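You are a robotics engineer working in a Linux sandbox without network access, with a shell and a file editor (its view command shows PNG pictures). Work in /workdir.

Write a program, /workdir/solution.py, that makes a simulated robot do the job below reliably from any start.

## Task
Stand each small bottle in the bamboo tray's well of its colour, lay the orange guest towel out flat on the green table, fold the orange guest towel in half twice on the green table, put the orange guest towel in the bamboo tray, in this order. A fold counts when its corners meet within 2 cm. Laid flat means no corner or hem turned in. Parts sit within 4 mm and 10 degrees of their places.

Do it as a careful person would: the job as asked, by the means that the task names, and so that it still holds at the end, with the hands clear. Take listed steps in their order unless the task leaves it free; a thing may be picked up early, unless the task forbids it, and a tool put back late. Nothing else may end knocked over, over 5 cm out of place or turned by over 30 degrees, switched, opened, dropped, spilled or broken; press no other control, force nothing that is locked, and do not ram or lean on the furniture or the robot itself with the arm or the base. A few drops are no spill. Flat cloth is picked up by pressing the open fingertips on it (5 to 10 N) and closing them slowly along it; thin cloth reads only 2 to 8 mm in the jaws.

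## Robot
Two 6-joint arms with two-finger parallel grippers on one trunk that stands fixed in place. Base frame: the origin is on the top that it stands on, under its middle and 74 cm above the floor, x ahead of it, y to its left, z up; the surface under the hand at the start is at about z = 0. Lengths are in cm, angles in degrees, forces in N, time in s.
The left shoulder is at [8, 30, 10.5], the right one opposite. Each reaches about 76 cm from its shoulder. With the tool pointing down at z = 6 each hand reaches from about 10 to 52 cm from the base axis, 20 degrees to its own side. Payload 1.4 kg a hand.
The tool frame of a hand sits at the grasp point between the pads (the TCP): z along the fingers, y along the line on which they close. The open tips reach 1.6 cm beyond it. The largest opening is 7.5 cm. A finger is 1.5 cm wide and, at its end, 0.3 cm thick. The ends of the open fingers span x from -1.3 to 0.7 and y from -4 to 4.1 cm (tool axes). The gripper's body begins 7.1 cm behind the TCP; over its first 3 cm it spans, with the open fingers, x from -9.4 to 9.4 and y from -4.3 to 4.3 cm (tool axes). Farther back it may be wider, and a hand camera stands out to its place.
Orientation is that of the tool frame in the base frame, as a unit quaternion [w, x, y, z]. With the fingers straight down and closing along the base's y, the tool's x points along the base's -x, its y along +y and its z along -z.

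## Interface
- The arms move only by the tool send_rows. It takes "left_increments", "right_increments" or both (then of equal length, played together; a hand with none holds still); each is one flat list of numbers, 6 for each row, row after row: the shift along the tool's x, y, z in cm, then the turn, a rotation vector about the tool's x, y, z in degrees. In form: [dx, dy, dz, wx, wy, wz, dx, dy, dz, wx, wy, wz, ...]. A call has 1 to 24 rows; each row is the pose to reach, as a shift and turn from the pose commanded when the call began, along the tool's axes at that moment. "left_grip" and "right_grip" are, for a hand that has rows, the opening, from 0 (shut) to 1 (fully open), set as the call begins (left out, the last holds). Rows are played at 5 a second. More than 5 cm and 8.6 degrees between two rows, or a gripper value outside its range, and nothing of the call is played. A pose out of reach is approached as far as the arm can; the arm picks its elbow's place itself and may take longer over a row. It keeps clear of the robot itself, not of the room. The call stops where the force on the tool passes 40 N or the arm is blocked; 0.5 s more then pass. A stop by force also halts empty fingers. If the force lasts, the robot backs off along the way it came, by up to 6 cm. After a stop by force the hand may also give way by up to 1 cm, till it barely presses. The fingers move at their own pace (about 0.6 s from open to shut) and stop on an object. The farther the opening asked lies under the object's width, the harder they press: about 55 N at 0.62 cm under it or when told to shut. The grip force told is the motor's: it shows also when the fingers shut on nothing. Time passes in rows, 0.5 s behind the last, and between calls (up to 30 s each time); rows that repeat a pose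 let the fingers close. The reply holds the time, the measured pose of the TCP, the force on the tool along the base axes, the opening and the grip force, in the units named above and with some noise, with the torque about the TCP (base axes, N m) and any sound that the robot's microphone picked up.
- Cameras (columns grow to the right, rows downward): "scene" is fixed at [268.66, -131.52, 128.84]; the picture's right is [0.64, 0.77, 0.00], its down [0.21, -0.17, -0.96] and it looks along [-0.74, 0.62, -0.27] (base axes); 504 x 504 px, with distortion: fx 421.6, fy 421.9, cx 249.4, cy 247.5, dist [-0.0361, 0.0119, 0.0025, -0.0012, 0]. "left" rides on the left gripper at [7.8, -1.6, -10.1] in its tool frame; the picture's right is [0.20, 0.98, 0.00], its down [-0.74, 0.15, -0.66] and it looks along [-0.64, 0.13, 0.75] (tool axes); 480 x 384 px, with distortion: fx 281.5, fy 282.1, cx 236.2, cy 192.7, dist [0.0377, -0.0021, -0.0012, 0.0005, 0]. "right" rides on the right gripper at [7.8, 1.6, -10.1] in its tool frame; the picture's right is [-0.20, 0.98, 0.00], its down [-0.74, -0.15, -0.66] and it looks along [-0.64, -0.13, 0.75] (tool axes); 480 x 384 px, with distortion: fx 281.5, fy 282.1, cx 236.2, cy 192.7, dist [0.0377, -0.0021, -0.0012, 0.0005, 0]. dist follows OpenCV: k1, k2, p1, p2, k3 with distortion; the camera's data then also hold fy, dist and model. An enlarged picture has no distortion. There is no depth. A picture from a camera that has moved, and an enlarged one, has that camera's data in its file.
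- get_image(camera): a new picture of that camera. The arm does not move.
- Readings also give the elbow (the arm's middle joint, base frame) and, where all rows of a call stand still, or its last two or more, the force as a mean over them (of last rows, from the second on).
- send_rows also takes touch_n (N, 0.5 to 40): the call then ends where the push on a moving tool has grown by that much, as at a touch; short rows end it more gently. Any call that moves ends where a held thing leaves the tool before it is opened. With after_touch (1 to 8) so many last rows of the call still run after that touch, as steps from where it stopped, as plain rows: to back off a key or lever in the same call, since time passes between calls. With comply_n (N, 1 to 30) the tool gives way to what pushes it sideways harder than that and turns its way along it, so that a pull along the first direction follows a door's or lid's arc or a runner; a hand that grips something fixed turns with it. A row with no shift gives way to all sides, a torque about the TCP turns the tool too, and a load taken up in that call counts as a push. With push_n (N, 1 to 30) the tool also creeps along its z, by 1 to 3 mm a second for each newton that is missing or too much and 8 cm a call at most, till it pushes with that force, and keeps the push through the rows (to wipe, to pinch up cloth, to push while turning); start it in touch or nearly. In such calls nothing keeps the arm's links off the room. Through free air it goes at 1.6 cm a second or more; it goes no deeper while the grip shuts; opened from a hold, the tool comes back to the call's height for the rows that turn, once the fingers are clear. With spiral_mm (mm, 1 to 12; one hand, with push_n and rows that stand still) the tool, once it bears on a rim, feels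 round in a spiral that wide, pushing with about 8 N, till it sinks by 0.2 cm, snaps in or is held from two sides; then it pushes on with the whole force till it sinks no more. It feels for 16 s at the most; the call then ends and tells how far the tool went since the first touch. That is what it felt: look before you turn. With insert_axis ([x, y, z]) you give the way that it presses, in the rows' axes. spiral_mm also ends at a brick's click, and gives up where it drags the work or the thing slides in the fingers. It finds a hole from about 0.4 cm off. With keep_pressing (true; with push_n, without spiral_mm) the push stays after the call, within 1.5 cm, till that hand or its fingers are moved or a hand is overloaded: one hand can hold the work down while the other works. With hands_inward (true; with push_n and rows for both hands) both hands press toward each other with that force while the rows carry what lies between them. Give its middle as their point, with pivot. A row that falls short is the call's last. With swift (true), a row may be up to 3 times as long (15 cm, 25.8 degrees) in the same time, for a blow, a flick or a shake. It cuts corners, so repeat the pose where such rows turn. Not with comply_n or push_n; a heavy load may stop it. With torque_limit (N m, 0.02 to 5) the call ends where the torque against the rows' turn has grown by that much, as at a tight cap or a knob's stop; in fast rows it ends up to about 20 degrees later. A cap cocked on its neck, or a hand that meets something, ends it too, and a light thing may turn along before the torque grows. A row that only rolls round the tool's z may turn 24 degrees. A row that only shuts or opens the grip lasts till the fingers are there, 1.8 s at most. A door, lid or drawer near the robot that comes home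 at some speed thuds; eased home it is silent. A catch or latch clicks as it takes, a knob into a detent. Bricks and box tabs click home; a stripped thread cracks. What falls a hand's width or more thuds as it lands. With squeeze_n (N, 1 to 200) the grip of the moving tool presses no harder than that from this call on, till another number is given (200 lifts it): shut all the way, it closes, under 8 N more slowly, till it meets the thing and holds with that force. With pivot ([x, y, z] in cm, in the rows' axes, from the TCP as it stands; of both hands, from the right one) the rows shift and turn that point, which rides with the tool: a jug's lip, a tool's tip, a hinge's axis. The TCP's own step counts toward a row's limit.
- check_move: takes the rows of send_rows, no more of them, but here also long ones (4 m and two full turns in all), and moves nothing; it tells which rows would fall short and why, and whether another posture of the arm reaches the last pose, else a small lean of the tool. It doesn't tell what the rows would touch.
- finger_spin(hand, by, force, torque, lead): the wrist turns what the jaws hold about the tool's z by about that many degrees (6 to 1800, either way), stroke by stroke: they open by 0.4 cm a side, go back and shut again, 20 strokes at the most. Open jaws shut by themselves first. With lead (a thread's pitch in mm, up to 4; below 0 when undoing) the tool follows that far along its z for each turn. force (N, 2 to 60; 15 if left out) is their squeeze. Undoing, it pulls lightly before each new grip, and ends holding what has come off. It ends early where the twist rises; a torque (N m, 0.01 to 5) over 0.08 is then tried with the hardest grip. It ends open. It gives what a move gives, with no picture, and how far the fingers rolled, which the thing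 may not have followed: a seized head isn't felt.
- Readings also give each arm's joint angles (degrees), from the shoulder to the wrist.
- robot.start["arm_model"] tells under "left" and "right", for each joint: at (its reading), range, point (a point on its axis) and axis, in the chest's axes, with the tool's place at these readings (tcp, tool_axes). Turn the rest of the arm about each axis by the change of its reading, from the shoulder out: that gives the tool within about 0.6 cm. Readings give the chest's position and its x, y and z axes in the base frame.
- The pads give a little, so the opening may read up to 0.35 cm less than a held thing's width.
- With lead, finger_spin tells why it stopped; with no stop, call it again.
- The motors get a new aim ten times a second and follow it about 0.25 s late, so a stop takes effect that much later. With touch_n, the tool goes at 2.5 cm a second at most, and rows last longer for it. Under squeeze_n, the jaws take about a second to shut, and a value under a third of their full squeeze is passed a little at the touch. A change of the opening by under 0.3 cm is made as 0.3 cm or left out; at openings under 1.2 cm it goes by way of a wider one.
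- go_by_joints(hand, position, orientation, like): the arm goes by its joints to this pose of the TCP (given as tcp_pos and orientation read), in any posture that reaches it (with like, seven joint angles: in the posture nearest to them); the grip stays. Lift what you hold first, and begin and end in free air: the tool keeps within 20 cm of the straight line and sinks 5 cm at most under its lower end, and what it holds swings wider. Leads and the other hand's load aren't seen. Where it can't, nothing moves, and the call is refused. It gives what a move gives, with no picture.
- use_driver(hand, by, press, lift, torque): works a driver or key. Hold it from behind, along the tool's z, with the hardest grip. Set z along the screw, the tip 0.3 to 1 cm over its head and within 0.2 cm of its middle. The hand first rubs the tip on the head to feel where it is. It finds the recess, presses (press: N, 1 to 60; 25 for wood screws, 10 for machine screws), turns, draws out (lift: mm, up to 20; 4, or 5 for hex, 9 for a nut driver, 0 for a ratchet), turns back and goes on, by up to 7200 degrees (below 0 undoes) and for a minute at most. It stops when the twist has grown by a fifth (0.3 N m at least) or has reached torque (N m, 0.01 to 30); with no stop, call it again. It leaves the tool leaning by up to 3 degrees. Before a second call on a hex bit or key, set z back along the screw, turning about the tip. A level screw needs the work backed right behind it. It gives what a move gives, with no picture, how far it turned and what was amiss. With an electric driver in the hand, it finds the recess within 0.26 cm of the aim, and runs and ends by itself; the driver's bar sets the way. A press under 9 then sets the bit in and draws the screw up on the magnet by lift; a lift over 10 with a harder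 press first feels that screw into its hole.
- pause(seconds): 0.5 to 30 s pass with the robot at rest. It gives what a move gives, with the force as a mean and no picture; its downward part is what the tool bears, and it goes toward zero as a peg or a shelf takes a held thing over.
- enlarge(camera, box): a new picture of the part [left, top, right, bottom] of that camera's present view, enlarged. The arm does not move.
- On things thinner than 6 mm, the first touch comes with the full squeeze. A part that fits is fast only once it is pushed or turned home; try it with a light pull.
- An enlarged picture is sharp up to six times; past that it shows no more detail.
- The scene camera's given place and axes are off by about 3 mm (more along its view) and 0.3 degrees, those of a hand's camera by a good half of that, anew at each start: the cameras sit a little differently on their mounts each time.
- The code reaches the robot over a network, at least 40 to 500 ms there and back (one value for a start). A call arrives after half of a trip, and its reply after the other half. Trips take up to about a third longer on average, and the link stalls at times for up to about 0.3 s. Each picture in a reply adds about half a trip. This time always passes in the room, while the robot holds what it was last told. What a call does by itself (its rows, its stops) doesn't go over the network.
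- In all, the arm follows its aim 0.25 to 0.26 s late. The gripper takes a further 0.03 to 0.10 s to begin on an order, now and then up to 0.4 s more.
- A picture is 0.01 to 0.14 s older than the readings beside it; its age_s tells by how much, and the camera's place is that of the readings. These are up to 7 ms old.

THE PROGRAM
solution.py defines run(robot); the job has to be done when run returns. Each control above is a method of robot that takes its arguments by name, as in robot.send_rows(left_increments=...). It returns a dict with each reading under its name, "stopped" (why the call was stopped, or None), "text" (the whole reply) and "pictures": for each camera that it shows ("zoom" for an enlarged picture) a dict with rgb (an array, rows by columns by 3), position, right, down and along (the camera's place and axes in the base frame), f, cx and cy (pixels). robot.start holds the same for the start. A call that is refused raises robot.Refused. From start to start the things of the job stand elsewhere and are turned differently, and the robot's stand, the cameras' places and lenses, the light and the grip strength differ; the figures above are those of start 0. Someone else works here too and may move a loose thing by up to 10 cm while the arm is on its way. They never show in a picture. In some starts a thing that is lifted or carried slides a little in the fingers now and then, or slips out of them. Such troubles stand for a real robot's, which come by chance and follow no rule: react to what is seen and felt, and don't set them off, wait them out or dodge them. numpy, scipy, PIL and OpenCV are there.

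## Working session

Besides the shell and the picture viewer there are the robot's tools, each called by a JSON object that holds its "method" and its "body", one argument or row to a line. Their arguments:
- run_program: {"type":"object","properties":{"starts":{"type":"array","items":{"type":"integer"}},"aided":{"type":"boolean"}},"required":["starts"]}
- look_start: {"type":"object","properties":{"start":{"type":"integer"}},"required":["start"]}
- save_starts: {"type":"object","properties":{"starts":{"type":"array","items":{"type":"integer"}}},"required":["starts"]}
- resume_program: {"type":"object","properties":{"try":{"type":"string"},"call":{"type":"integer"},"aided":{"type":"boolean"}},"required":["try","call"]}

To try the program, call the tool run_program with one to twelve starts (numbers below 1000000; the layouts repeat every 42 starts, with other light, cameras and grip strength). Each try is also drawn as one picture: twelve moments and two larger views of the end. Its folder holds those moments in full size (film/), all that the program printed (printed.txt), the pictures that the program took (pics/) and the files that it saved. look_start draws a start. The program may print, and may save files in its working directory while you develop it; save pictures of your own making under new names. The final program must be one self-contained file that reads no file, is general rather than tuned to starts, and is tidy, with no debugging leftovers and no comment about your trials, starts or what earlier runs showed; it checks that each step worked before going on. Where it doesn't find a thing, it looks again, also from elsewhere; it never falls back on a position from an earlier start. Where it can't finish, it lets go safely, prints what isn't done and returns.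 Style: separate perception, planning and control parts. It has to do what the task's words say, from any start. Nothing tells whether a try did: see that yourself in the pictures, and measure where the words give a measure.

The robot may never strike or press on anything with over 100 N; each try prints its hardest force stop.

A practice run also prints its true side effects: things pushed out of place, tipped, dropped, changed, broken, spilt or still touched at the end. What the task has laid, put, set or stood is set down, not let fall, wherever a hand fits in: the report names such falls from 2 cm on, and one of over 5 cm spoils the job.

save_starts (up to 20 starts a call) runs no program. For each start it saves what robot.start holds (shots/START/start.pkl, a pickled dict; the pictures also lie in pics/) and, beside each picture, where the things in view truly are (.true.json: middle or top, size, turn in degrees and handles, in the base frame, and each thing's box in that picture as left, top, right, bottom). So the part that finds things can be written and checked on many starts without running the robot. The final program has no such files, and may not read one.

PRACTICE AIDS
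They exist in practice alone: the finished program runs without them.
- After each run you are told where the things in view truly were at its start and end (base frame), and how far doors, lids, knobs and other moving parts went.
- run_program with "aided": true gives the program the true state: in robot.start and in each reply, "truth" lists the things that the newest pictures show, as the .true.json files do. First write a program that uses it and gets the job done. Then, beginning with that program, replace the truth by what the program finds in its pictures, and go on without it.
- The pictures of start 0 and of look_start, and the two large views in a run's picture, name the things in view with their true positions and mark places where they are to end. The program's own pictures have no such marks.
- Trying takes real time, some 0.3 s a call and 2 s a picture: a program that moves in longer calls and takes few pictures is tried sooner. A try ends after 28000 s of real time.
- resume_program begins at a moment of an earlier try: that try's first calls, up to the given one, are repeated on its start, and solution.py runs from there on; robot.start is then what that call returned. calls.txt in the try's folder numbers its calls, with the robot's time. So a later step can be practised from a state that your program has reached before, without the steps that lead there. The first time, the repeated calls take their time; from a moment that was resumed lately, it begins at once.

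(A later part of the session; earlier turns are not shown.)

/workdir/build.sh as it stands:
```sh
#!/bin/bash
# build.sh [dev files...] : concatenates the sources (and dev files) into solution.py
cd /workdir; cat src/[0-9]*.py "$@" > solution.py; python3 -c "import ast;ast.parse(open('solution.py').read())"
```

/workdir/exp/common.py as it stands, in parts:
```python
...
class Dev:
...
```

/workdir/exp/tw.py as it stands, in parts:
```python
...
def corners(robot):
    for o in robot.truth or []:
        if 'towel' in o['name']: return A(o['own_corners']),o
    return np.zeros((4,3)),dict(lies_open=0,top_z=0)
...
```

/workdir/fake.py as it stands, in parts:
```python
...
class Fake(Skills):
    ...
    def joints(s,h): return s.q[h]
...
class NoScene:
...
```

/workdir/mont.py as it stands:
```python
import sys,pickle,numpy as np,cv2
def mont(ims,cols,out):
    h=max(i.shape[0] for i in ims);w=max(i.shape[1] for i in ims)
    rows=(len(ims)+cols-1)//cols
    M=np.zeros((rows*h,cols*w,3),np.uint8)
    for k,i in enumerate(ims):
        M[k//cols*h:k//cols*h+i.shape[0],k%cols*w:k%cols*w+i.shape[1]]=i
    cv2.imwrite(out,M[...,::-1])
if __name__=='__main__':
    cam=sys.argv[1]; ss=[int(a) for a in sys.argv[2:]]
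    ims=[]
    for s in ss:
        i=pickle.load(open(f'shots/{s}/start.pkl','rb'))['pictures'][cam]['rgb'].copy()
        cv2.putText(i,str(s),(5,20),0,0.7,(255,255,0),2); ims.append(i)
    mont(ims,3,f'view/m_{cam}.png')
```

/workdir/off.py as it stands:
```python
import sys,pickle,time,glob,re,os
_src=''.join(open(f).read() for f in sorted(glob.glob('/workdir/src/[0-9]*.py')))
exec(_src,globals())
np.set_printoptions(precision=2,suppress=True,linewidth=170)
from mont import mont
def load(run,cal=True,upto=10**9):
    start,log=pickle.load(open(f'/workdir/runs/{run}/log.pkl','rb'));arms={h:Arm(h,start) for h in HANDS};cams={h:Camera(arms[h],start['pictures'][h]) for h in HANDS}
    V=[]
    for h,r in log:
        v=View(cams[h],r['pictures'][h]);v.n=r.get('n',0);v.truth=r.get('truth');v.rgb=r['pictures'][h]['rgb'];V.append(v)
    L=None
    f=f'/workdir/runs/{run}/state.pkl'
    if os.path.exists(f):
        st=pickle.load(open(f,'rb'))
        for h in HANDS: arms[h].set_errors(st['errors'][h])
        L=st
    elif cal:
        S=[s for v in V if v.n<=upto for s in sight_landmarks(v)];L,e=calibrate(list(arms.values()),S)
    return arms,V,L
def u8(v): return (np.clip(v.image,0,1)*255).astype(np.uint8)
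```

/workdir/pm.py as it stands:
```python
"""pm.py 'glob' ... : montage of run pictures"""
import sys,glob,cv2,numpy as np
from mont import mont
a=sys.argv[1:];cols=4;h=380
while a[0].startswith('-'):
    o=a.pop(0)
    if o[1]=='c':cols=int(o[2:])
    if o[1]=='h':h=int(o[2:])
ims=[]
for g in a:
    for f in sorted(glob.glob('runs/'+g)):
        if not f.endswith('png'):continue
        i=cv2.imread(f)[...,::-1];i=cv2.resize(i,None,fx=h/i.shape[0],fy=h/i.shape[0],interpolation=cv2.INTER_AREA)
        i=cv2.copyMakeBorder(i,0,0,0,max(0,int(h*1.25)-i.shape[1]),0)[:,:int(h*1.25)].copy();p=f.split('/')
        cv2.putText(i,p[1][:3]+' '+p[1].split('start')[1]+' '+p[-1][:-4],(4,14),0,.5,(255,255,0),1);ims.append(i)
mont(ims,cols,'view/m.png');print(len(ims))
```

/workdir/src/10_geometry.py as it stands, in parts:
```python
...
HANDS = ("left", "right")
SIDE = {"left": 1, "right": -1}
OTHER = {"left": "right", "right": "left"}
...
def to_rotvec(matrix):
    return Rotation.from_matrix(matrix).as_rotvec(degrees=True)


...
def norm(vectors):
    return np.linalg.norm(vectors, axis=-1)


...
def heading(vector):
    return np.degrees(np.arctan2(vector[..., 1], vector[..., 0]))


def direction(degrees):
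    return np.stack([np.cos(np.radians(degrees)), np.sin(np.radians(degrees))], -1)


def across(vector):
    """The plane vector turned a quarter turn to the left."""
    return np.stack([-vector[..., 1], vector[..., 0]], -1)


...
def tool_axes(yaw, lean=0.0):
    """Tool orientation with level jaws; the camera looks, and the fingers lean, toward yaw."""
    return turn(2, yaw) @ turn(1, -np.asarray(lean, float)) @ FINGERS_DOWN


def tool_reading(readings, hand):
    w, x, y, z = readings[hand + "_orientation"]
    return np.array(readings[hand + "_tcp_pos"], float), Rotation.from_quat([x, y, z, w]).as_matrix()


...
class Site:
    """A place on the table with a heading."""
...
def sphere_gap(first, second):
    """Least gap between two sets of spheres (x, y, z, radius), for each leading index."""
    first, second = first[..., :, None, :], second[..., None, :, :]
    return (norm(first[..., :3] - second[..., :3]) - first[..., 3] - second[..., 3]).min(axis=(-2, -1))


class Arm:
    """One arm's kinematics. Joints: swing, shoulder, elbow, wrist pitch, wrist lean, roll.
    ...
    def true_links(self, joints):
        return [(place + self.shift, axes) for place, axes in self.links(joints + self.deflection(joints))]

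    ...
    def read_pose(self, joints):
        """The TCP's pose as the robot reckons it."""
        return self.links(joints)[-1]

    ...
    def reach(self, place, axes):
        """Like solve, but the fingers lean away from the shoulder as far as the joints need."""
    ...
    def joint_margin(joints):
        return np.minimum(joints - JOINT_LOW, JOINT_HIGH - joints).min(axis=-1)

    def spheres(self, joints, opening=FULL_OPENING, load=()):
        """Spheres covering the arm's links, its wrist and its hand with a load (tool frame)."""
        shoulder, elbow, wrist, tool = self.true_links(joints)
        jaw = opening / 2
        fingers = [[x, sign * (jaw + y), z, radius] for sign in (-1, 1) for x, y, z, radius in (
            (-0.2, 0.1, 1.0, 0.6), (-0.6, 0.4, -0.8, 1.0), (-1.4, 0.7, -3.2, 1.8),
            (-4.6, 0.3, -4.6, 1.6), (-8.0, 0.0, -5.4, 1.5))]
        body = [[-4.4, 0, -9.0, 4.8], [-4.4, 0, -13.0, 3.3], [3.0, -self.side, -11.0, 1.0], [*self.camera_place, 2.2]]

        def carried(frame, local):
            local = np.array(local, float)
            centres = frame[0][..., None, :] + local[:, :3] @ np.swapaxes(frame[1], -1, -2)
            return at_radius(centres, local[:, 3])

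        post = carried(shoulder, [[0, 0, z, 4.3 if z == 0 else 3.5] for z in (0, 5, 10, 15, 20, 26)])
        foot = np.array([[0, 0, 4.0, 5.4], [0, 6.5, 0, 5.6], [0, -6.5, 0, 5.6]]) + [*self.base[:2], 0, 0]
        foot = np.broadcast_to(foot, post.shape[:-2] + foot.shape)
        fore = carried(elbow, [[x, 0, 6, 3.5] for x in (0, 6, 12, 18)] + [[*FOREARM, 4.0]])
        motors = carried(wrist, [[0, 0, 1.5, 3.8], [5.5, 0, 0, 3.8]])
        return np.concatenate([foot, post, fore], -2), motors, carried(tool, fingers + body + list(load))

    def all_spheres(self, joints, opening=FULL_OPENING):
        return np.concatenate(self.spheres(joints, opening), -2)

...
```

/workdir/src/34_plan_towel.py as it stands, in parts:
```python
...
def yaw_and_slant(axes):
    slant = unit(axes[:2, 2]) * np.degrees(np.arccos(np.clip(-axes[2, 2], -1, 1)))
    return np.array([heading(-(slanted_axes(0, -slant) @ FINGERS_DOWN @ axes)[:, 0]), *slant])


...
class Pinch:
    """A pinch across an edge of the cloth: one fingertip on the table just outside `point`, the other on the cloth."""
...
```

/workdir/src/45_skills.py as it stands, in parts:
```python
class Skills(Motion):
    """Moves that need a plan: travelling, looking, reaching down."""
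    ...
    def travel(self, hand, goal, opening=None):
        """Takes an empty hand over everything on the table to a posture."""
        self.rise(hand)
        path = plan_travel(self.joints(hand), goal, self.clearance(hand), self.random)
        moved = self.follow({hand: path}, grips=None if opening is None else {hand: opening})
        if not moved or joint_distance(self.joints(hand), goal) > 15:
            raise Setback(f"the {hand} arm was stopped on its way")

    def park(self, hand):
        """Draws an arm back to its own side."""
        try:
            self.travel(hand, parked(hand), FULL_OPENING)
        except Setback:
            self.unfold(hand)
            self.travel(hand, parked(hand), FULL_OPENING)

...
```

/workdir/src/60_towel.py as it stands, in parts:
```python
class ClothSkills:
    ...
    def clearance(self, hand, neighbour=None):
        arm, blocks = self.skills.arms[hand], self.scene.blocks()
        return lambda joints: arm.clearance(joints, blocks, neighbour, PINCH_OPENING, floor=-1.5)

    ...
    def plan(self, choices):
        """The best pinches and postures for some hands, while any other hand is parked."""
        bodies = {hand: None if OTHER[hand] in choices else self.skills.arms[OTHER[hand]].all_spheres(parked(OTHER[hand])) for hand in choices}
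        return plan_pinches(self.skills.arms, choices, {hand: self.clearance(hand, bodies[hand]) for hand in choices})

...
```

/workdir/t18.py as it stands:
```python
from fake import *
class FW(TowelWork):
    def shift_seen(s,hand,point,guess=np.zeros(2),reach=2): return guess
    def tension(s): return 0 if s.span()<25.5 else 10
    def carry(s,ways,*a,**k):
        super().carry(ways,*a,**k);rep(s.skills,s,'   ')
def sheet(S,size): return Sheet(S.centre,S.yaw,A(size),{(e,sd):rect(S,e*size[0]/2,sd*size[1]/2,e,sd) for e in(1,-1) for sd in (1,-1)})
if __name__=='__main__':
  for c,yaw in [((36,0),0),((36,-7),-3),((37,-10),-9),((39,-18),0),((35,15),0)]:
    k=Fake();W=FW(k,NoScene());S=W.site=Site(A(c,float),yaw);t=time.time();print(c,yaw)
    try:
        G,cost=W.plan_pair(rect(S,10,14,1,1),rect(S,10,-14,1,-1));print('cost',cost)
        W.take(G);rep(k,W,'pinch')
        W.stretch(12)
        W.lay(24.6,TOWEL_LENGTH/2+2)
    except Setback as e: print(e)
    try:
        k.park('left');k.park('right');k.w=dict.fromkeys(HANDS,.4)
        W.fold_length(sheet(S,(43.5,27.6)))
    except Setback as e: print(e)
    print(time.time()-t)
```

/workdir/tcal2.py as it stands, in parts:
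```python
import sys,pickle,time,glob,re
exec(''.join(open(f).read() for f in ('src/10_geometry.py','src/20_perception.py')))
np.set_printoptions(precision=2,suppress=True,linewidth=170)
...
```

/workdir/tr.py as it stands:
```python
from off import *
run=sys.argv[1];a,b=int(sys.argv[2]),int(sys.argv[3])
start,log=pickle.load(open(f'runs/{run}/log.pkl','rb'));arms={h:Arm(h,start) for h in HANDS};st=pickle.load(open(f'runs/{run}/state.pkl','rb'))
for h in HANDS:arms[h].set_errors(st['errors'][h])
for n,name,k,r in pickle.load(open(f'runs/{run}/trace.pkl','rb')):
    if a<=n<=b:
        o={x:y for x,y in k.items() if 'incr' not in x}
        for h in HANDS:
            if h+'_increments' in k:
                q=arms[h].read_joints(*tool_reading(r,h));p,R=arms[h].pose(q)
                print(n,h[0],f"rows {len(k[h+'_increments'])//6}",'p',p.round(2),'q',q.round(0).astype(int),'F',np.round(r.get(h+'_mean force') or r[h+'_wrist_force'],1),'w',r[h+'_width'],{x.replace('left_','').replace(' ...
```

```bash
cd /workdir; tail -3 runs/032_start1/printed.txt | cut -c1-900; python3 tr.py 032_start1 40 43; tail -4 runs/032_start1/calls.txt | cut -c1-700; python3 - <<'E'
import pickle
t=pickle.load(open('/workdir/runs/032_start1/trace.pkl','rb'))
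print(t[-1][3])
E
```

```text
[np.float64(70.94540340550236), np.float64(33.52650784632419), np.float64(33.84144061347183), inf]
{'right': (Pinch(point=array([21.96, 13.51]), inward=array([ 0.13, -0.99]), layers=2), array([ 76.79,  39.63,  78.33,  56.02, -37.41, -62.69])), 'left': (Pinch(point=array([37.87, 14.23]), inward=array([ 0.13, -0.99]), layers=2), array([-22.3 ,  31.01,  90.42,  58.28,  -5.17,  31.44]))}
FAILED 42 Setback('the left arm was stopped on its way') ['run:2078', 'fold:1900', 'take:1774', 'approach:1769', 'travel:1330']
40 r rows 15 p [ 27.73 -40.92  18.83] q [-26  -5  95  80   1   0] F [ 0.  -0.4 -0.6] w 7.46 {'grip': 1.0} 
41 r rows 17 p [20.76 12.08 12.74] q [ 77  38  54  81 -37 -63] F [-0.8 -4.6 -1.5] w 4.07 {'grip': 0.55} 
42 l rows 10 p [38.34 19.65 14.84] q [-13  22  73  82  -4  25] F [-0.6 -0.2 -0.8] w 4.09 {'grip': 0.55} 
278 474.6 s get_image
279 478.3 s send_rows
280 482.6 s send_rows
281 484.8 s send_rows
{'stopped': None, 'clock': 484.8, 'left_tcp_pos': [38.39, 19.56, 14.78], 'left_orientation': [0.012, -0.107, 0.993, -0.039], 'left_wrist_force': [-0.6, -0.2, -0.8], 'left_ft_torque': [0.0, 0.02, -0.04], 'left_width': 4.09, 'left_grip_force': 0.0, 'left_joint angles': [12.8, 21.8, 0.0, 73.4, 82.1, 86.2, 25.1], 'left_elbow': [17.49, 27.41, 35.01], 'left hand out of reach, approached as far as the arm can': 'row 8 (row 8: the arm would meet the other arm; short by 3.1 cm and 2.0 degrees)', 'right_tcp_pos': [22.66, 10.81, 12.84], 'right_orientation': [0.315, -0.102, 0.942, -0.065], 'right_wrist_force': [-0.5, -1.4, -0.4], 'right_ft_torque': [0.0, 0.0, 0.0], 'right_width': 4.07, 'right_grip_force': 0.0, 'right_joint angles': [76.8, 38.5, 0.0, 54.4, 81.2, 127.1, 62.5], 'right_elbow': [10.2, -12.1, 31.21], "left joints allow a turn about the tool's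 z of": [0.0, -90.0], 'chest position': [0.01, -0.0, 10.51], 'chest axes': [[1.0, -0.0001, 0.0], [0.0001, 1.0, 0.0], [0.0, 0.0, 1.0]]}
```

```bash
cd /workdir; ls runs/032_start1/film | tail -4; python3 pm.py -c3 -h450 '032_start1/film/*end*.png' '032_start1/film/*11*.png'
```

```text
08_452s.png
09_478s.png
10_478s.png
11_485s.png
1
```

```bash
cd /workdir; cat > exp/e15.py <<'E'
@guarded
def run(robot):
    k=Skills(robot);d=Dev(robot,k);rng=np.random.default_rng(1);out=[]
    def rows(h,poses):
        o,f=tool_reading(k.readings,h)
        return np.concatenate([np.concatenate([(p-o)@f,to_rotvec(f.T@R)]) for p,R in poses]).tolist()
    shown=0
    for far,y in (('left',10),('left',0),('left',-12),('right',12),('right',0)):
        near=OTHER[far]
        for h in HANDS:k.park(h)
        k.travel(far,k.arms[far].reach(A([46.,y+6*SIDE[far],14]),tool_axes(0)),4.1)
        k.travel(near,k.arms[near].reach(A([22.,y+14*SIDE[near],14]),tool_axes(0,10)),4.1)
        for i in range(40):
            ln,lf=rng.uniform(-5,38),rng.uniform(-12,12);yn,yf=rng.uniform(-25,25,2)*(i%2);z=rng.uniform(9,13)
            xn=rng.uniform(20,24);dy=rng.uniform(-3,3)
            Pn=[(A([xn,y+14*SIDE[near]*max(1-j/4,0),z]),tool_axes(yn,ln)) for j in range(24)]
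            Pf=[(A([xn+27-max(j-4,0)*0.8,y+dy+6*SIDE[far]*max(1-j/4,0),z]),tool_axes(yf,lf)) for j in range(24)]
            r=robot.check_move(**{near+'_increments':rows(near,Pn),far+'_increments':rows(far,Pf)})
            if shown<3: print({a:b for a,b in r.items() if a not in('pictures','truth')});shown+=1
            out.append((near,Pn,Pf,r['text']))
    pickle.dump(out,open('probe.pkl','wb'))
A=np.array
E
./build.sh exp/common.py exp/e15.py
```

```text
(no output)
```

{"method": "run_program", "body": {
  "starts": [1],
  "aided": true
}}

```text
start 1: the program ran to its end; ended at 74 s after 220 calls; force stops 0; side effects: none; picture: runs/037_start1/film.png
truly, at the start (base frame, cm): bamboo tray middle [37.5, 28.3, 1.3], turned 102.0 degrees; small hand cream bottle middle [42.3, -31.2, 4.3], turned 75.0 degrees; small bath foam bottle middle [49.6, -39.6, 4.3], turned 75.0 degrees; small shower gel bottle middle [48.3, -32.8, 4.3], turned 75.0 degrees; small sun lotion bottle middle [37.7, -36.3, 4.3], turned 75.0 degrees; small pillow mist bottle middle [43.7, -38.0, 4.3], turned 75.0 degrees; orange guest towel middle [40.5, -7.4, 2.0], its own corners [[37.7, -16.3, 0.3], [45.3, -4.3, 0.3], [49.2, 0.9, 2.8], [32.4, -15.0, 0.3]], 27% lying open; green table top [28.0, -5.0, 0.0], turned 90.0 degrees; bamboo tray top [40.2, 28.8, 0.6], turned 102.0 degrees; small grey tray middle [44.5, -35.0, 0.7], turned 75.0 degrees
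truly, at the end (base frame, cm): bamboo tray middle [37.5, 28.3, 1.3], turned 102.0 degrees; small hand cream bottle middle [42.3, -31.2, 4.3], turned 75.0 degrees; small bath foam bottle middle [49.6, -39.6, 4.3], turned 75.0 degrees; small shower gel bottle middle [48.3, -32.8, 4.3], turned 75.0 degrees; small sun lotion bottle middle [37.7, -36.3, 4.3], turned 75.0 degrees; small pillow mist bottle middle [43.7, -38.0, 4.3], turned 75.0 degrees; orange guest towel middle [40.5, -7.4, 2.0], its own corners [[37.7, -16.3, 0.3], [45.3, -4.3, 0.3], [49.2, 0.9, 2.8], [32.4, -15.0, 0.3]], 27% lying open; green table top [28.0, -5.0, 0.0], turned 90.0 degrees; bamboo tray top [40.2, 28.8, 0.6], turned 102.0 degrees; small grey tray middle [44.5, -35.0, 0.7], turned 75.0 degrees
s the last pose)\nright hand would fall short: row 5 (row 5: the arm would meet the other arm; short by 2.5 cm and 0.0 degrees; no clear posture reaches the last pose from here; it does with the tool turned by [0.0, 15.0, 0.0] degrees about the base axes)', 'left hand would fall short': 'row 4, 5 (row 4: the arm would meet the other arm; short by 0.6 cm and 0.0 degrees; another posture of the arm reaches the last pose)', 'right hand would fall short': 'row 5 (row 5: the arm would meet the other arm; short by 2.5 cm and 0.0 degrees; no clear posture reaches the last pose from here; it does with the tool turned by [0.0, 15.0, 0.0] degrees about the base axes)'}
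{'stopped': None, 'text': 'left hand would fall short: row 1, 2, 3, 4, 5, 6, 7, 8, 9, 10 (row 1: joint 4 at its end (1 is at the shoulder); short by 2.8 cm and 10.0 degrees; another posture of the arm reaches the last pose)\nright hand would fall short: row 5, 6 (row 5: the arm would meet the other arm; short by 2.4 cm and 0.0 degrees; no clear posture reaches the last pose from here; it does with the tool turned by [6.0, 14.0, 0.0] degrees about the base axes)', 'left hand would fall short': 'row 1, 2, 3, 4, 5, 6, 7, 8, 9, 10 (row 1: joint 4 at its end (1 is at the shoulder); short by 2.8 cm and 10.0 degrees; another posture of the arm reaches the last pose)', 'right hand would fall short': 'row 5, 6 (row 5: the arm would meet the other arm; short by 2.4 cm and 0.0 degrees; no clear posture reaches the last pose from here; it does with the tool turned by [6.0, 14.0, 0.0] degrees about the base axes)'}
{'stopped': None, 'text': 'left hand would fall short: row 1, 2, 3, 4, 5, 6, 7, 8, 9, 10 (row 1: joint 4 at its end (1 is at the shoulder); short by 3.4 cm and 7.0 degrees; another posture of the arm reaches the last pose)\nright hand would fall short: row 5, 6 (row 5: the arm would meet the other arm; short by 2.8 cm and 0.0 degrees; no clear posture reaches the last pose from here; it does with the tool turned by [11.0, 11.0, 2.0] degrees about the base axes)', 'left hand would fall short': 'row 1, 2, 3, 4, 5, 6, 7, 8, 9, 10 (row 1: joint 4 at its end (1 is at the shoulder); short by 3.4 cm and 7.0 degrees; another posture of the arm reaches the last pose)', 'right hand would fall short': 'row 5, 6 (row 5: the arm would meet the other arm; short by 2.8 cm and 0.0 degrees; no clear posture reaches the last pose from here; it does with the tool turned by [11.0, 11.0, 2.0]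 degrees about the base axes)'}
```

```bash
cd /workdir; cat > t20.py <<'E'
from off import *
out=pickle.load(open('runs/037_start1/probe.pkl','rb'))
start=pickle.load(open('shots/1/start.pkl','rb'));arms={h:Arm(h,start) for h in HANDS}
for i,(near,Pn,Pf,t) in enumerate(out[::4]):
    print(near[0],Pn[-1][0].round(),yaw_and_slant(Pn[0][1]).round(),Pf[0][0].round(),yaw_and_slant(Pf[0][1]).round(),[ (l[0],re.findall(r'\(row (\d+): ([^;]{0,22})[^;]*; short by ([\d.]+)',l)) for l in t.split('\n')])
print(out[0][3])
E
python3 t20.py
```

```text
r [22. 10. 10.] [-0. 17.  0.] [49. 18. 10.] [-0. 11.  0.] [('l', [('4', 'the arm would meet the', '0.6')]), ('r', [('5', 'the arm would meet the', '2.5')])]
r [23. 10. 11.] [-0.  2.  0.] [50. 17. 11.] [-0. 11.  0.] [('l', [('4', 'the arm would meet the', '1.4')]), ('r', [('4', 'the arm would meet the', '2.3')])]
r [20. 10. 10.] [-0. 32.  0.] [47. 17. 10.] [-0.  9.  0.] [('l', [('6', 'the arm would meet the', '0.6')])]
r [21. 10. 11.] [-0. 31.  0.] [48. 17. 11.] [ -0. -10.   0.] [('l', [('1', 'joint 4 at its end (1 ', '4.1')])]
r [22. 10. 11.] [-0.  6.  0.] [49. 17. 11.] [-0.  6.  0.] [('l', [('3', 'joint 4 at its end (1 ', '0.8')]), ('r', [('4', 'the arm would meet the', '2.0')])]
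r [23. 10. 11.] [-0. -2.  0.] [50. 15. 11.] [-0. -0.  0.] [('l', [('1', 'joint 4 at its end (1 ', '4.6')]), ('r', [('5', 'joint 4 at its end (1 ', '1.1')])]
r [22. 10. 12.] [-0.  4.  0.] [49. 15. 12.] [-0. 12.  0.] [('l', [('4', 'the arm would meet the', '0.8')]), ('r', [('4', 'the arm would meet the', '3.0')])]
r [22. 10. 11.] [-0. 11.  0.] [49. 18. 11.] [-0. -1.  0.] [('l', [('1', 'joint 4 at its end (1 ', '3.2')]), ('r', [('5', 'the arm would meet the', '3.2')])]
r [21. 10.  9.] [-0.  1.  0.] [48. 14.  9.] [-0.  5.  0.] [('l', [('4', 'joint 4 at its end (1 ', '1.6')]), ('r', [('4', 'the arm would meet the', '3.5')])]
r [20. 10.  9.] [-0. 13.  0.] [47. 14.  9.] [-0.  4.  0.] [('l', [('4', 'joint 4 at its end (1 ', '1.6')]), ('r', [('4', 'the arm would meet the', '1.8')])]
r [23.  0.  9.] [-0. 15.  0.] [50.  8.  9.] [ -0. -10.   0.] [('l', [('1', 'joint 4 at its end (1 ', '6.3')])]
r [21.  0. 11.] [-0. 31.  0.] [48.  5. 11.] [ -0. -11.   0.] [('l', [('1', 'joint 4 at its end (1 ', '3.2')])]
r [23.  0. 10.] [-0. 27.  0.] [50.  4. 10.] [-0. -9.  0.] [('l', [('1', 'joint 4 at its end (1 ', '5.6')])]
r [23.  0. 11.] [-0. 35.  0.] [50.  5. 11.] [-0.  4.  0.] [('l', [('1', 'joint 4 at its end (1 ', '4.3')])]
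r [22.  0. 12.] [-0. 12.  0.] [49.  5. 12.] [-0. 12.  0.] [('l', [('1', 'joint 4 at its end (1 ', '2.8')])]
r [22.  0. 10.] [-0. 24.  0.] [49.  5. 10.] [-0. -1.  0.] [('l', [('1', 'joint 4 at its end (1 ', '4.7')])]
r [23.  0. 10.] [-0. 32.  0.] [50.  5. 10.] [-0. -7.  0.] [('l', [('1', 'joint 4 at its end (1 ', '5.7')])]
r [22.  0. 13.] [-0. 34.  0.] [49.  5. 13.] [ -0. -10.   0.] [('l', [('1', 'joint 4 at its end (1 ', '3.3')])]
r [20.  0. 10.] [-0. -1.  0.] [47.  5. 10.] [-0. -4.  0.] [('l', [('1', 'joint 4 at its end (1 ', '3.7')])]
r [24.  0. 13.] [-0. 26.  0.] [51.  3. 13.] [-0. -9.  0.] [('l', [('1', 'joint 4 at its end (1 ', '5.6')])]
r [ 21. -12.  11.] [-0. -2.  0.] [48. -6. 11.] [ -0. -10.   0.] [('l', [('1', "the arm can't take tha", '3.6')])]
r [ 21. -12.  11.] [-0. 33.  0.] [48. -4. 11.] [-0. -5.  0.] [('l', [('1', "the arm can't take tha", '3.9')])]
r [ 22. -12.  12.] [-0. 17.  0.] [49. -9. 12.] [ -0. -11.   0.] [('l', [('1', "the arm can't take tha", '4.4')])]
r [ 24. -12.  12.] [-0. 20.  0.] [51. -3. 12.] [-0. -3.  0.] [('l', [('1', "the arm can't take tha", '5.5')])]
r [ 23. -12.  11.] [-0.  1.  0.] [50. -6. 11.] [-0. -0.  0.] [('l', [('1', "the arm can't take tha", '4.5')])]
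r [ 20. -12.   9.] [-0. 36.  0.] [47. -9.  9.] [ -0. -10.   0.] [('l', [('1', "the arm can't take tha", '5.8')]), ('r', [('1', 'the arm would meet the', '0.8')])]
r [ 21. -12.  12.] [-0. 27.  0.] [48. -7. 12.] [-0.  5.  0.] [('l', [('1', "the arm can't take tha", '3.2')])]
r [ 22. -12.  12.] [-0. 30.  0.] [49. -6. 12.] [-0. -6.  0.] [('l', [('1', "the arm can't take tha", '3.3')])]
r [ 21. -12.  11.] [-0. 30.  0.] [48. -6. 11.] [-0. -1.  0.] [('l', [('1', "the arm can't take tha", '4.0')])]
r [ 23. -12.   9.] [-0. 37.  0.] [50. -7.  9.] [ -0. -12.   0.] [('l', [('1', "the arm can't take tha", '6.2')])]
l [23. 12. 10.] [-0. -3.  0.] [50.  8. 10.] [-0. -9.  0.] [('l', [('5', 'the arm would meet the', '0.4')]), ('r', [('1', "the arm can't take tha", '6.2')])]
l [21. 12. 10.] [-0. 32.  0.] [48.  6. 10.] [-0. -5.  0.] [('r', [('1', "the arm can't take tha", '4.9')])]
l [23. 12.  9.] [-0.  9.  0.] [50.  4.  9.] [-0.  9.  0.] [('r', [('1', "the arm can't take tha", '6.2')])]
l [22. 12. 11.] [-0. 11.  0.] [49.  9. 11.] [-0. -9.  0.] [('r', [('1', "the arm can't take tha", '5.4')])]
l [22. 12. 11.] [-0. 31.  0.] [49.  4. 11.] [-0. -5.  0.] [('r', [('1', "the arm can't take tha", '4.8')])]
l [22. 12. 10.] [-0. -2.  0.] [49.  5. 10.] [-0. -3.  0.] [('r', [('1', "the arm can't take tha", '5.4')])]
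l [22. 12. 10.] [-0. 26.  0.] [49.  5. 10.] [-0. -0.  0.] [('r', [('1', "the arm can't take tha", '5.2')])]
l [21. 12. 11.] [-0. 16.  0.] [48.  9. 11.] [-0. 11.  0.] [('r', [('1', "the arm can't take tha", '4.7')])]
l [21. 12.  9.] [-0. 21.  0.] [48.  6.  9.] [-0. -6.  0.] [('r', [('1', "the arm can't take tha", '5.3')])]
l [22. 12. 10.] [-0. 18.  0.] [49.  9. 10.] [-0. -3.  0.] [('r', [('1', "the arm can't take tha", '5.5')])]
l [21.  0. 10.] [-0.  8.  0.] [48. -4. 10.] [-0. -6.  0.] [('r', [('1', 'joint 4 at its end (1 ', '5.1')])]
l [22.  0. 11.] [-0. 17.  0.] [49. -7. 11.] [-0. 10.  0.] [('r', [('1', 'joint 4 at its end (1 ', '2.6')])]
l [24.  0. 11.] [-0. 33.  0.] [51. -5. 11.] [-0. 10.  0.] [('r', [('1', 'joint 4 at its end (1 ', '5.2')])]
l [21.  0. 13.] [-0. -1.  0.] [48. -6. 13.] [-0.  3.  0.] [('r', [('1', 'joint 4 at its end (1 ', '2.4')])]
l [23.  0. 11.] [-0. 18.  0.] [50. -4. 11.] [ -0. -12.   0.] [('r', [('1', 'joint 4 at its end (1 ', '5.1')])]
l [22.  0. 12.] [-0. 15.  0.] [49. -8. 12.] [ -0. -10.   0.] [('r', [('1', 'joint 4 at its end (1 ', '3.9')])]
l [24.  0. 11.] [-0. 27.  0.] [51. -5. 11.] [-0.  6.  0.] [('r', [('1', 'joint 4 at its end (1 ', '5.2')])]
l [22.  0. 10.] [-0. 34.  0.] [49. -7. 10.] [-0.  9.  0.] [('r', [('1', 'joint 4 at its end (1 ', '3.3')])]
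l [23.  0. 12.] [-0. 19.  0.] [50. -4. 12.] [-0. -8.  0.] [('r', [('1', 'joint 4 at its end (1 ', '4.7')])]
l [22.  0. 10.] [-0. 23.  0.] [49. -6. 10.] [-0.  2.  0.] [('r', [('1', 'joint 4 at its end (1 ', '5.0')])]
left hand would fall short: row 4, 5 (row 4: the arm would meet the other arm; short by 0.6 cm and 0.0 degrees; another posture of the arm reaches the last pose)
right hand would fall short: row 5 (row 5: the arm would meet the other arm; short by 2.5 cm and 0.0 degrees; no clear posture reaches the last pose from here; it does with the tool turned by [0.0, 15.0, 0.0] degrees about the base axes)
```

```bash
cd /workdir; cat > exp/e15.py <<'E'
import re
@guarded
def run(robot):
    k=Skills(robot);d=Dev(robot,k);rng=np.random.default_rng(1);out=[]
    def rows(h,J):
        o,f=tool_reading(k.readings,h);P,R=k.arms[h].read_pose(J)
        return np.hstack([(P-o)@f,to_rotvec(f.T@R)]).ravel().tolist()
    for still,p,yaw,lean,mp in (('left',(44,10,9),0,10,(24,-22,14)),('left',(42,-8,9),0,15,(22,-34,14)),('right',(22,8,9),0,20,(36,36,14)),('right',(24,-10,9),0,10,(38,22,14)),
                             ('right',(34,-10,9),0,0,(34,24,14)),('left',(34,8,9),60,0,(34,-26,14)),('right',(22,-4,9),120,0,(36,30,14)),('left',(30,8,36),0,60,(30,-26,14))):
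        h=OTHER[still];arm=k.arms[h]
        for g in HANDS:k.park(g)
        k.travel(still,k.arms[still].reach(A(p,float),tool_axes(yaw,lean)),4.1)
        k.travel(h,arm.reach(A(mp,float),tool_axes(0,5)),4.1)
        body=k.body(still);q0=k.joints(h);n=0
        while n<45:
            g=A(p)+[rng.uniform(-24,24),SIDE[h]*rng.uniform(-8,18),0];g[2]=rng.uniform(3,14) if p[2]<20 else rng.uniform(20,42)
            q1=arm.reach(g,tool_axes(heading(g-arm.base)+rng.uniform(-100,100),rng.uniform(-10,35)))
            J=np.linspace(q0,q1,200)
            if arm.joint_margin(J).min()<2 or arm.clearance(J,opening=4.1,floor=-2).min()<1.5: continue
            gap=sphere_gap(arm.all_spheres(J,4.1),body)
            if gap.min()>3 or gap[0]<11: continue
            a,b=(gap<11).argmax(),(gap<max(gap.min()+.1,0)).argmax()
            J=np.vstack([J[np.linspace(0,a,4)[1:].astype(int)],np.linspace(J[a],J[b],22)[1:]])
            r=robot.check_move(**{h+'_increments':rows(h,J)});n+=1
            out.append((h,k.joints(still),J,r['text']))
    pickle.dump(out,open('probe.pkl','wb'))
A=np.array
E
sed -i 's/while n<45:/for _ in range(3000):\n            if n>=45: break/' exp/e15.py; ./build.sh exp/common.py exp/e15.py
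```

```text
(no output)
```

{"method": "run_program", "body": {
  "starts": [1],
  "aided": true
}}

```text
start 1: the program ran to its end; ended at 129 s after 399 calls; force stops 0; side effects: none; picture: runs/038_start1/film.png
truly, at the start (base frame, cm): bamboo tray middle [37.5, 28.3, 1.3], turned 102.0 degrees; small hand cream bottle middle [42.3, -31.2, 4.3], turned 75.0 degrees; small bath foam bottle middle [49.6, -39.6, 4.3], turned 75.0 degrees; small shower gel bottle middle [48.3, -32.8, 4.3], turned 75.0 degrees; small sun lotion bottle middle [37.7, -36.3, 4.3], turned 75.0 degrees; small pillow mist bottle middle [43.7, -38.0, 4.3], turned 75.0 degrees; orange guest towel middle [40.5, -7.4, 2.0], its own corners [[37.7, -16.3, 0.3], [45.3, -4.3, 0.3], [49.2, 0.9, 2.8], [32.4, -15.0, 0.3]], 27% lying open; green table top [28.0, -5.0, 0.0], turned 90.0 degrees; bamboo tray top [40.2, 28.8, 0.6], turned 102.0 degrees; small grey tray middle [44.5, -35.0, 0.7], turned 75.0 degrees
truly, at the end (base frame, cm): bamboo tray middle [37.5, 28.3, 1.3], turned 102.0 degrees; small hand cream bottle middle [42.3, -31.2, 4.3], turned 75.0 degrees; small bath foam bottle middle [49.6, -39.6, 4.3], turned 75.0 degrees; small shower gel bottle middle [48.3, -32.8, 4.3], turned 75.0 degrees; small sun lotion bottle middle [37.7, -36.3, 4.3], turned 75.0 degrees; small pillow mist bottle middle [43.7, -38.0, 4.3], turned 75.0 degrees; orange guest towel middle [40.5, -7.4, 2.0], its own corners [[37.7, -16.3, 0.3], [45.3, -4.3, 0.3], [49.2, 0.9, 2.8], [32.4, -15.0, 0.3]], 27% lying open; green table top [28.0, -5.0, 0.0], turned 90.0 degrees; bamboo tray top [40.2, 28.8, 0.6], turned 102.0 degrees; small grey tray middle [44.5, -35.0,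 0.7], turned 75.0 degrees
```

```bash
cd /workdir; cat > t20.py <<'E'
from off import *
out=pickle.load(open('runs/038_start1/probe.pkl','rb'))
start=pickle.load(open('shots/1/start.pkl','rb'));arms={h:Arm(h,start) for h in HANDS}
D=[]
for h,qs,J,t in out:
    m=re.search(r'\(row (\d+): ([^;]*); short by ([\d.]+)',t)
    if m and 'other arm' in m[2]:
        r=int(m[1])-1
        if r>3: D.append((h,qs,J[r-1],J[r]))
        else: print('early',r,m[3])
    else: print(t[:100],sphere_gap(arms[h].all_spheres(J[-1],4.1),arms[OTHER[h]].all_spheres(qs,4.1)).round(1))
print(len(D),len(out))
pickle.dump(D,open('view/D.pkl','wb'))
if __name__=='__main__':
  for h,qs,a,b in D[::4]:
    A_,B=arms[h].all_spheres(b,4.1),arms[OTHER[h]].all_spheres(qs,4.1)
    G=norm(A_[:,None,:3]-B[:,:3])-A_[:,None,3]-B[:,3];i,j=np.unravel_index(G.argmin(),G.shape)
    print(h[0],qs.round().astype(int),b.round().astype(int),G.min().round(1),i,j)
E
python3 t20.py | tail -130
```

```text
every row is in reach -0.1
every row is in reach -0.0
every row is in reach -0.1
every row is in reach -0.1
every row is in reach 2.9
every row is in reach -0.1
every row is in reach -0.1
every row is in reach -0.1
every row is in reach -0.1
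every row is in reach 1.9
every row is in reach 0.0
every row is in reach -0.0
every row is in reach -0.1
every row is in reach -0.2
every row is in reach 1.3
every row is in reach -0.0
every row is in reach -0.2
every row is in reach -0.1
every row is in reach -0.0
every row is in reach -0.0
every row is in reach -0.1
every row is in reach -0.1
every row is in reach -0.2
every row is in reach -0.1
every row is in reach -0.0
every row is in reach -0.0
every row is in reach -0.2
every row is in reach 2.5
every row is in reach -0.0
every row is in reach 2.2
every row is in reach -0.1
every row is in reach -0.1
every row is in reach 0.3
every row is in reach -0.1
every row is in reach -0.0
every row is in reach -0.1
every row is in reach 1.8
every row is in reach -0.1
every row is in reach 0.6
every row is in reach -0.1
every row is in reach -0.0
every row is in reach 1.3
every row is in reach -0.1
every row is in reach -0.2
every row is in reach -0.1
every row is in reach 0.9
every row is in reach -0.2
every row is in reach -0.1
every row is in reach -0.1
every row is in reach 0.5
every row is in reach -0.0
every row is in reach -0.1
every row is in reach -0.2
every row is in reach -0.0
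every row is in reach -0.0
every row is in reach 2.9
every row is in reach -0.0
every row is in reach -0.1
every row is in reach -0.2
every row is in reach -0.1
every row is in reach -0.1
every row is in reach -0.0
every row is in reach -0.1
every row is in reach -0.0
every row is in reach -0.0
every row is in reach -0.0
every row is in reach 0.9
every row is in reach -0.1
every row is in reach 2.4
every row is in reach 1.6
every row is in reach -0.0
every row is in reach -0.2
every row is in reach -0.1
every row is in reach -0.1
every row is in reach -0.1
every row is in reach 2.0
every row is in reach -0.1
every row is in reach -0.1
every row is in reach 2.4
every row is in reach -0.1
every row is in reach 0.9
every row is in reach -0.0
every row is in reach -0.1
every row is in reach -0.1
every row is in reach -0.0
every row is in reach -0.0
every row is in reach 1.0
every row is in reach 1.9
every row is in reach -0.1
every row is in reach -0.2
every row is in reach 2.3
every row is in reach -0.1
145 360
r [-27  36  63  71   4  26] [34 44 52 55  1 41] -0.1 15 15
r [-27  36  63  71   4  26] [ 40  35  55  76 -21 -61] 1.3 15 13
r [-27  36  63  71   4  26] [ 39  36  59  53 -19 -48] -0.1 29 29
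r [-27  36  63  71   4  26] [32 44 47 50  7 32] 0.3 26 15
r [-27  36  63  71   4  26] [42 29 68 62  0 48] 0.9 20 26
r [-27  36  63  71   4  26] [37 36 55 62  8 11] -0.1 25 26
r [-47  50  40  69  11  46] [ 33  -1 100  76   3  32] 1.3 15 13
r [-47  50  40  69  11  46] [19 27 68 83  0  3] -0.1 27 15
r [-47  50  40  69  11  46] [ 18  31  67  83   4 -35] -0.0 22 18
r [-47  50  40  69  11  46] [ 19  11  91  77   3 -91] 0.2 15 15
r [-47  50  40  69  11  46] [ 23   3 101  62  -9 -22] 0.4 15 15
l [ 69  28  77  67 -19 -68] [-27  37  68  72  -9 -71] 2.8 8 15
l [ 69  28  77  67 -19 -68] [-31  35  78  65  -2 -58] 2.7 8 15
l [ 69  28  77  67 -19 -68] [-30  -1 106  71  -1  20] 0.2 28 15
l [ 69  28  77  67 -19 -68] [-27 -11 124  59   6  28] -0.0 14 15
l [ 46  -1 112  61  -7 -46] [-48  29  73  74   0 -33] -0.2 14 15
l [ 46  -1 112  61  -7 -46] [-50   9  92  68   4  20] 0.7 15 15
l [ 46  -1 112  61  -7 -46] [-50   5 115  35   1   4] 0.6 15 15
l [ 46  -1 112  61  -7 -46] [-48  51  47  58   1   5] 1.1 12 15
l [ 46  -1 112  61  -7 -46] [-48  29  71  63 -11 -19] -0.2 19 25
l [ 46  -1 112  61  -7 -46] [-48  26  78  64   5  20] -0.2 14 15
l [ 32  24  84  72   0 -32] [-38  34  58  66   1  30] -0.0 26 15
l [ 32  24  84  72   0 -32] [-40  32  61  83   7  77] 0.4 15 15
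l [ 32  24  84  72   0 -32] [-39  40  50  78   0  -8] -0.1 15 15
l [ 32  24  84  72   0 -32] [-53  23  82  74  -2  43] 0.6 15 14
r [-31  17  93  70   0  91] [42 38 52 80 -1 13] -0.1 15 15
r [-31  17  93  70   0  91] [40 50 48 36 -4 36] 0.5 14 15
l [65 12 99 68  0 54] [-53  24  80  71  -4 -47] -0.0 26 26
l [65 12 99 68  0 54] [-44   3 105  65  -7 -42] -0.1 27 15
l [65 12 99 68  0 54] [-31  21  77  79   8  47] 1.0 29 15
l [65 12 99 68  0 54] [-41  48  46  63   0  -5] 4.1 8 15
l [65 12 99 68  0 54] [-42   2 114  61   0  12] 0.4 14 15
l [65 12 99 68  0 54] [-54  30  71  76   0 -19] -0.2 18 18
l [65 12 99 68  0 54] [-44   8 103  74   2 -13] -0.0 14 15
r [-62  -2  64  78  50  44] [52 11 66 82  7 57] 0.4 15 19
r [-62  -2  64  78  50  44] [ 64   1  70  85  -9 -23] -0.0 15 15
r [-62  -2  64  78  50  44] [ 52  11  63  73  -3 -37] -0.1 26 18
```

```bash
cd /workdir; cat > t21.py <<'E'
from off import *
D=pickle.load(open('view/D.pkl','rb'))
start=pickle.load(open('shots/1/start.pkl','rb'));arms={h:Arm(h,start) for h in HANDS}
D.append(('left',np.array([76.8,38.5,54.4,81.2,-37.1,-62.5]),0,np.array([-12.8,21.8,73.4,82.1,-3.8,25.1])))
R=[]
for h,qs,a,b in D:
    A_,B=arms[h].all_spheres(b,4.1),arms[OTHER[h]].all_spheres(qs,4.1)
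    G=norm(A_[:,None,:3]-B[:,:3])-A_[:,None,3]-B[:,3];i,j=np.unravel_index(G.argmin(),G.shape)
    R.append((G.min().round(1),i,j,h[0],qs.round().astype(int),b.round().astype(int)))
for r in sorted(R,key=lambda r:-r[0])[:42]: print(*r)
E
python3 t21.py
```

```text
4.7 8 15 l [65 12 99 68  0 54] [-39  47  49  64   1   4]
4.1 8 15 l [65 12 99 68  0 54] [-41  48  46  63   0  -5]
3.7 8 15 l [65 12 99 68  0 54] [-44  46  47  63  13  31]
3.1 8 15 l [65 12 99 68  0 54] [-46  47  44  83  22  90]
2.9 8 15 l [ 69  28  77  67 -19 -68] [-21  44  51  79  -5  27]
2.8 8 15 l [ 69  28  77  67 -19 -68] [-27  37  68  72  -9 -71]
2.7 8 15 l [ 69  28  77  67 -19 -68] [-31  35  78  65  -2 -58]
2.5 8 15 l [ 69  28  77  67 -19 -68] [-29  36  53  83   0 -27]
2.4 7 15 l [ 77  38  54  81 -37 -62] [-13  22  73  82  -4  25]
2.3 8 15 l [65 12 99 68  0 54] [-49  47  43  80 -10 -85]
1.9 26 15 l [ 32  24  84  72   0 -32] [-33  35  57  58  -4 -35]
1.6 15 14 r [-27  36  63  71   4  26] [ 41  31  65  66  -2 -34]
1.6 15 15 l [ 46  -1 112  61  -7 -46] [-52   5  95  75  -5 -34]
1.5 14 15 l [ 32  24  84  72   0 -32] [-35  56  41  31 -29 -53]
1.5 15 18 r [-62  -2  64  78  50  44] [ 58   1  85  78  -9 -27]
1.4 15 13 r [-27  36  63  71   4  26] [ 42  28  65  63  -7 -22]
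1.4 14 15 l [65 12 99 68  0 54] [-43  12 105  48 -12 -35]
1.3 15 13 r [-27  36  63  71   4  26] [ 40  35  55  76 -21 -61]
1.3 15 13 r [-47  50  40  69  11  46] [ 33  -1 100  76   3  32]
1.3 15 18 r [-62  -2  64  78  50  44] [57  3 84 83 22 72]
1.2 26 15 r [-27  36  63  71   4  26] [34 35 61 43 -1 -3]
1.2 26 15 l [65 12 99 68  0 54] [-37  -1 110  67 -20 -75]
1.1 12 15 l [ 46  -1 112  61  -7 -46] [-48  51  47  58   1   5]
1.1 12 15 l [ 46  -1 112  61  -7 -46] [-49  51  41  75   6 -58]
1.1 11 15 l [65 12 99 68  0 54] [-51  36  74  72   1 -19]
1.0 29 25 l [ 69  28  77  67 -19 -68] [-28  37  68  73   1  21]
1.0 15 13 l [ 32  24  84  72   0 -32] [-45  24  71  78  12  59]
1.0 29 15 l [65 12 99 68  0 54] [-35  16  87  72   2  28]
1.0 29 15 l [65 12 99 68  0 54] [-31  21  77  79   8  47]
1.0 13 19 r [-62  -2  64  78  50  44] [ 49  37  44  39 -14  79]
0.9 24 29 r [-27  36  63  71   4  26] [44 28 64 68 12 20]
0.9 20 26 r [-27  36  63  71   4  26] [42 29 68 62  0 48]
0.9 14 15 r [-47  50  40  69  11  46] [21 44 47 55 28 59]
0.9 14 15 l [ 32  24  84  72   0 -32] [-36  53  48  41  14  42]
0.8 28 15 l [ 46  -1 112  61  -7 -46] [-48  37  51  69   4  23]
0.8 15 14 l [ 32  24  84  72   0 -32] [-49  23  78  81  -3  25]
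0.8 26 15 l [65 12 99 68  0 54] [-38  -2 102  73  -6 -23]
0.8 13 19 r [-62  -2  64  78  50  44] [ 49  41  38  50 -32 -60]
0.7 29 15 l [ 69  28  77  67 -19 -68] [-16   6  95  74   7  31]
0.7 15 15 l [ 46  -1 112  61  -7 -46] [-50   9  92  68   4  20]
0.7 20 26 l [ 32  24  84  72   0 -32] [-44  23  77  61   4  12]
0.6 15 15 r [-27  36  63  71   4  26] [33 48 47 68 -2 46]
```

```bash
cd /workdir; cat > t22.py <<'E'
from off import *
out=pickle.load(open('runs/038_start1/probe.pkl','rb'))
start=pickle.load(open('shots/1/start.pkl','rb'));arms={h:Arm(h,start) for h in HANDS}
S=[];P=[]
for h,qs,J,t in out:
    m=re.search(r'\(row (\d+): ([^;]*); short by ([\d.]+)',t)
    if m and 'other arm' in m[2]:
        r=int(m[1])-1
        if r>3: S.append((h,qs,J[r]));P.append((h,qs,J[r-1]))
    elif not m: P.append((h,qs,J[-1]))
S.append(('left',np.array([76.8,38.5,54.4,81.2,-37.1,-62.5]),np.array([-12.8,21.8,73.4,82.1,-3.8,25.1])))
def prep(L):
    ql=np.array([b if h=='left' else a for h,a,b in L]);qr=np.array([a if h=='left' else b for h,a,b in L])
    return [(arms[h].all_spheres(q,4.1),arms[h].true_links(q)) for h,q in (('left',ql),('right',qr))]
S,P=prep(S),prep(P)
def gaps(D,x):
    o=[]
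    for (sp,links),sd in zip(D,(1,1)):
        sp=sp.copy()
        for idx,link,v in ((15,2,x[:4]),(8,0,x[4:8]),(7,0,x[8:12])):
            sp[:,idx,:3]=links[link][0]+links[link][1]@v[:3];sp[:,idx,3]=v[3]
        o.append(sp)
    return sphere_gap(*o)
x0=np.array([5.5,0,0,3.8,0,0,26,3.5,0,0,20,3.5])
def f(x): return np.concatenate([np.maximum(gaps(S,x)-.4,0),.3*np.minimum(gaps(P,x)+.7,0),.15*(x-x0)])
x=least_squares(f,x0).x;print(x.reshape(3,4))
for y in (x0,x,np.array([6.5,0,0,4,0,0,26,6.5,0,0,20,5])):print(np.sort(gaps(S,y))[::-1][:12],np.percentile(gaps(P,y),[0,5,25,50]))
E
python3 t22.py
```

```text
[[ 6.59  0.07 -0.12  3.83]
 [ 0.55 -1.86 26.37  4.92]
 [ 0.    0.   20.    3.5 ]]
[4.75 4.13 3.72 3.07 2.93 2.76 2.65 2.52 2.44 2.27 1.93 1.63] [-0.23 -0.16 -0.06  0.38]
[1.   0.97 0.96 0.88 0.84 0.77 0.69 0.6  0.51 0.5  0.47 0.47] [-1.49 -1.06 -0.45 -0.1 ]
[1.   0.94 0.84 0.79 0.68 0.68 0.64 0.6  0.52 0.5  0.46 0.42] [-1.76 -1.3  -0.61 -0.12]
```

```bash
cd /workdir; python3 - <<'E'
import re
p='src/10_geometry.py';s=open(p).read()
s=s.replace("post = carried(shoulder, [[0, 0, z, 4.3 if z == 0 else 3.5] for z in (0, 5, 10, 15, 20, 26)])","post = carried(shoulder, [[0, 0, z, radius] for z, radius in ((0, 4.3), (5, 3.5), (10, 3.5), (15, 3.5), (20, 4.5), (26, 6.0))])")
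s=s.replace("[5.5, 0, 0, 3.8]]","[6.5, 0, 0, 3.9]]")
open(p,'w').write(s)
E
cat > t23.py <<'E'
from t18 import *
def side_fold(W,S,side,near,ins=(1.5,1.5)):
    along=direction(S.yaw);way=-side*across(along);ends={near:-1,OTHER[near]:1};I={near:ins[0],OTHER[near]:ins[1]}
    grips,cost=W.plan({h:[(Pinch(S.corners[e,side].tip-e*I[h]*along,way,2),0)] for h,e in ends.items()})
    return cost,grips
if __name__=='__main__':
 for yaw in (-10,0,10,20):
  for y0 in (-18,-8,0,8,15):
    line=f'yaw {yaw} y {y0}:'
    for xn in (18,21,25):
        k=Fake();W=FW(k,NoScene());S=sheet(Site(A([xn+10.6,y0]),yaw),(21.2,27.6))
        line+=f'  x{xn} '+' '.join(f'{side_fold(W,S,sd,n)[0]:4.0f}' for sd,n in ((1,'left'),(1,'right'),(-1,'left'),(-1,'right')))
    print(line)
E
python3 t23.py
```

```text
yaw -10 y -18:  x18   11   27  inf  inf  x21   13   24  inf  inf  x25   17   27  inf  inf
yaw -10 y -8:  x18   26   16   14  inf  x21   30   23   16  inf  x25   30   26   23  inf
yaw -10 y 0:  x18  inf   29    9   28  x21  inf   32    9   30  x25  inf  inf   11  inf
yaw -10 y 8:  x18  inf  inf   10   29  x21  inf  inf    9   27  x25  inf  inf    9   27
yaw -10 y 15:  x18  inf  inf   10   13  x21  inf  inf    9   14  x25  inf  inf    9   26
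yaw 0 y -18:  x18   11   10  inf  inf  x21   13   14  inf  inf  x25   24   23  inf  inf
yaw 0 y -8:  x18   29   10  inf  inf  x21   30   11  inf  inf  x25   30   15  inf  inf
yaw 0 y 0:  x18   34   12   12   35  x21  inf   15   15  inf  x25  inf   21   21  inf
yaw 0 y 8:  x18  inf  inf   10   28  x21  inf  inf   11   29  x25  inf  inf   16   28
yaw 0 y 15:  x18  inf  inf   11   20  x21  inf  inf   11   14  x25  inf  inf   16   23
yaw 10 y -18:  x18   13   10  inf  inf  x21   17    9  inf  inf  x25   26   12  inf  inf
yaw 10 y -8:  x18   30   10  inf  inf  x21   28    9  inf  inf  x25   28    9  inf  inf
yaw 10 y 0:  x18   28    9   30  inf  x21   29    9   34  inf  x25  inf   11  inf  inf
yaw 10 y 8:  x18  inf   14   17   25  x21  inf   16   24   29  x25  inf   23   28   28
yaw 10 y 15:  x18  inf  inf   15   12  x21  inf  inf   24   15  x25  inf  inf   28   26
yaw 20 y -18:  x18   13   10  inf  inf  x21   18    9  inf  inf  x25   26    9  inf  inf
yaw 20 y -8:  x18  inf   13  inf  inf  x21   27    9  inf  inf  x25   27    9  inf  inf
yaw 20 y 0:  x18   27    9  inf  inf  x21   28    9  inf  inf  x25   29    9  inf  inf
yaw 20 y 8:  x18  inf    9   27   14  x21  inf    9   27   16  x25  inf    9   29   28
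yaw 20 y 15:  x18  inf  inf   27   12  x21  inf  inf   27   15  x25  inf  inf   28   28
```

```bash
cd /workdir; cat lay2.py; python3 lay2.py | head -60; ls view
```

```text
from lay import *
from mont import mont
ims=[]
for s in range(42):
    L=layout(s);k=3
    px=lambda P:np.round(np.c_[(60-np.array(P)[:,1])*k,(68-np.array(P)[:,0])*k]).astype(np.int32)
    im=np.full((int(74*k),int(120*k),3),40,np.uint8)
    cv2.fillPoly(im,[px(rect(L['table'],69,119,0))],(139,174,150))
    for o,col in((L['bam'],(60,140,200)),(L['grey'],(90,90,90))):
        if o: cv2.fillPoly(im,[px(rect(o['centre'],*o['size'][:2],o['yaw']))],col)
    for y in(30,-30): cv2.fillPoly(im,[px(rect((6,y),7,20,0))],(0,0,0))
    cv2.circle(im,tuple(px([[0,0]])[0]),int(4.5*k),(0,0,0),-1)
    cv2.polylines(im,[px(rect(L['towel']['centre'],18,26,0))],True,(0,60,255),1)
    cv2.polylines(im,[px(rect((36,0),43.5,27.6,0))],True,(255,255,255),1)
    cv2.putText(im,f'{s}',(2,14),0,.6,(255,255,255),1);ims.append(im[...,::-1])
mont([cv2.resize(i,None,fx=.75,fy=.75,interpolation=cv2.INTER_AREA) for i in ims],6,'view/m.png')
D.pkl
a.png
m.png
m_left.png
m_right.png
m_scene.png
```

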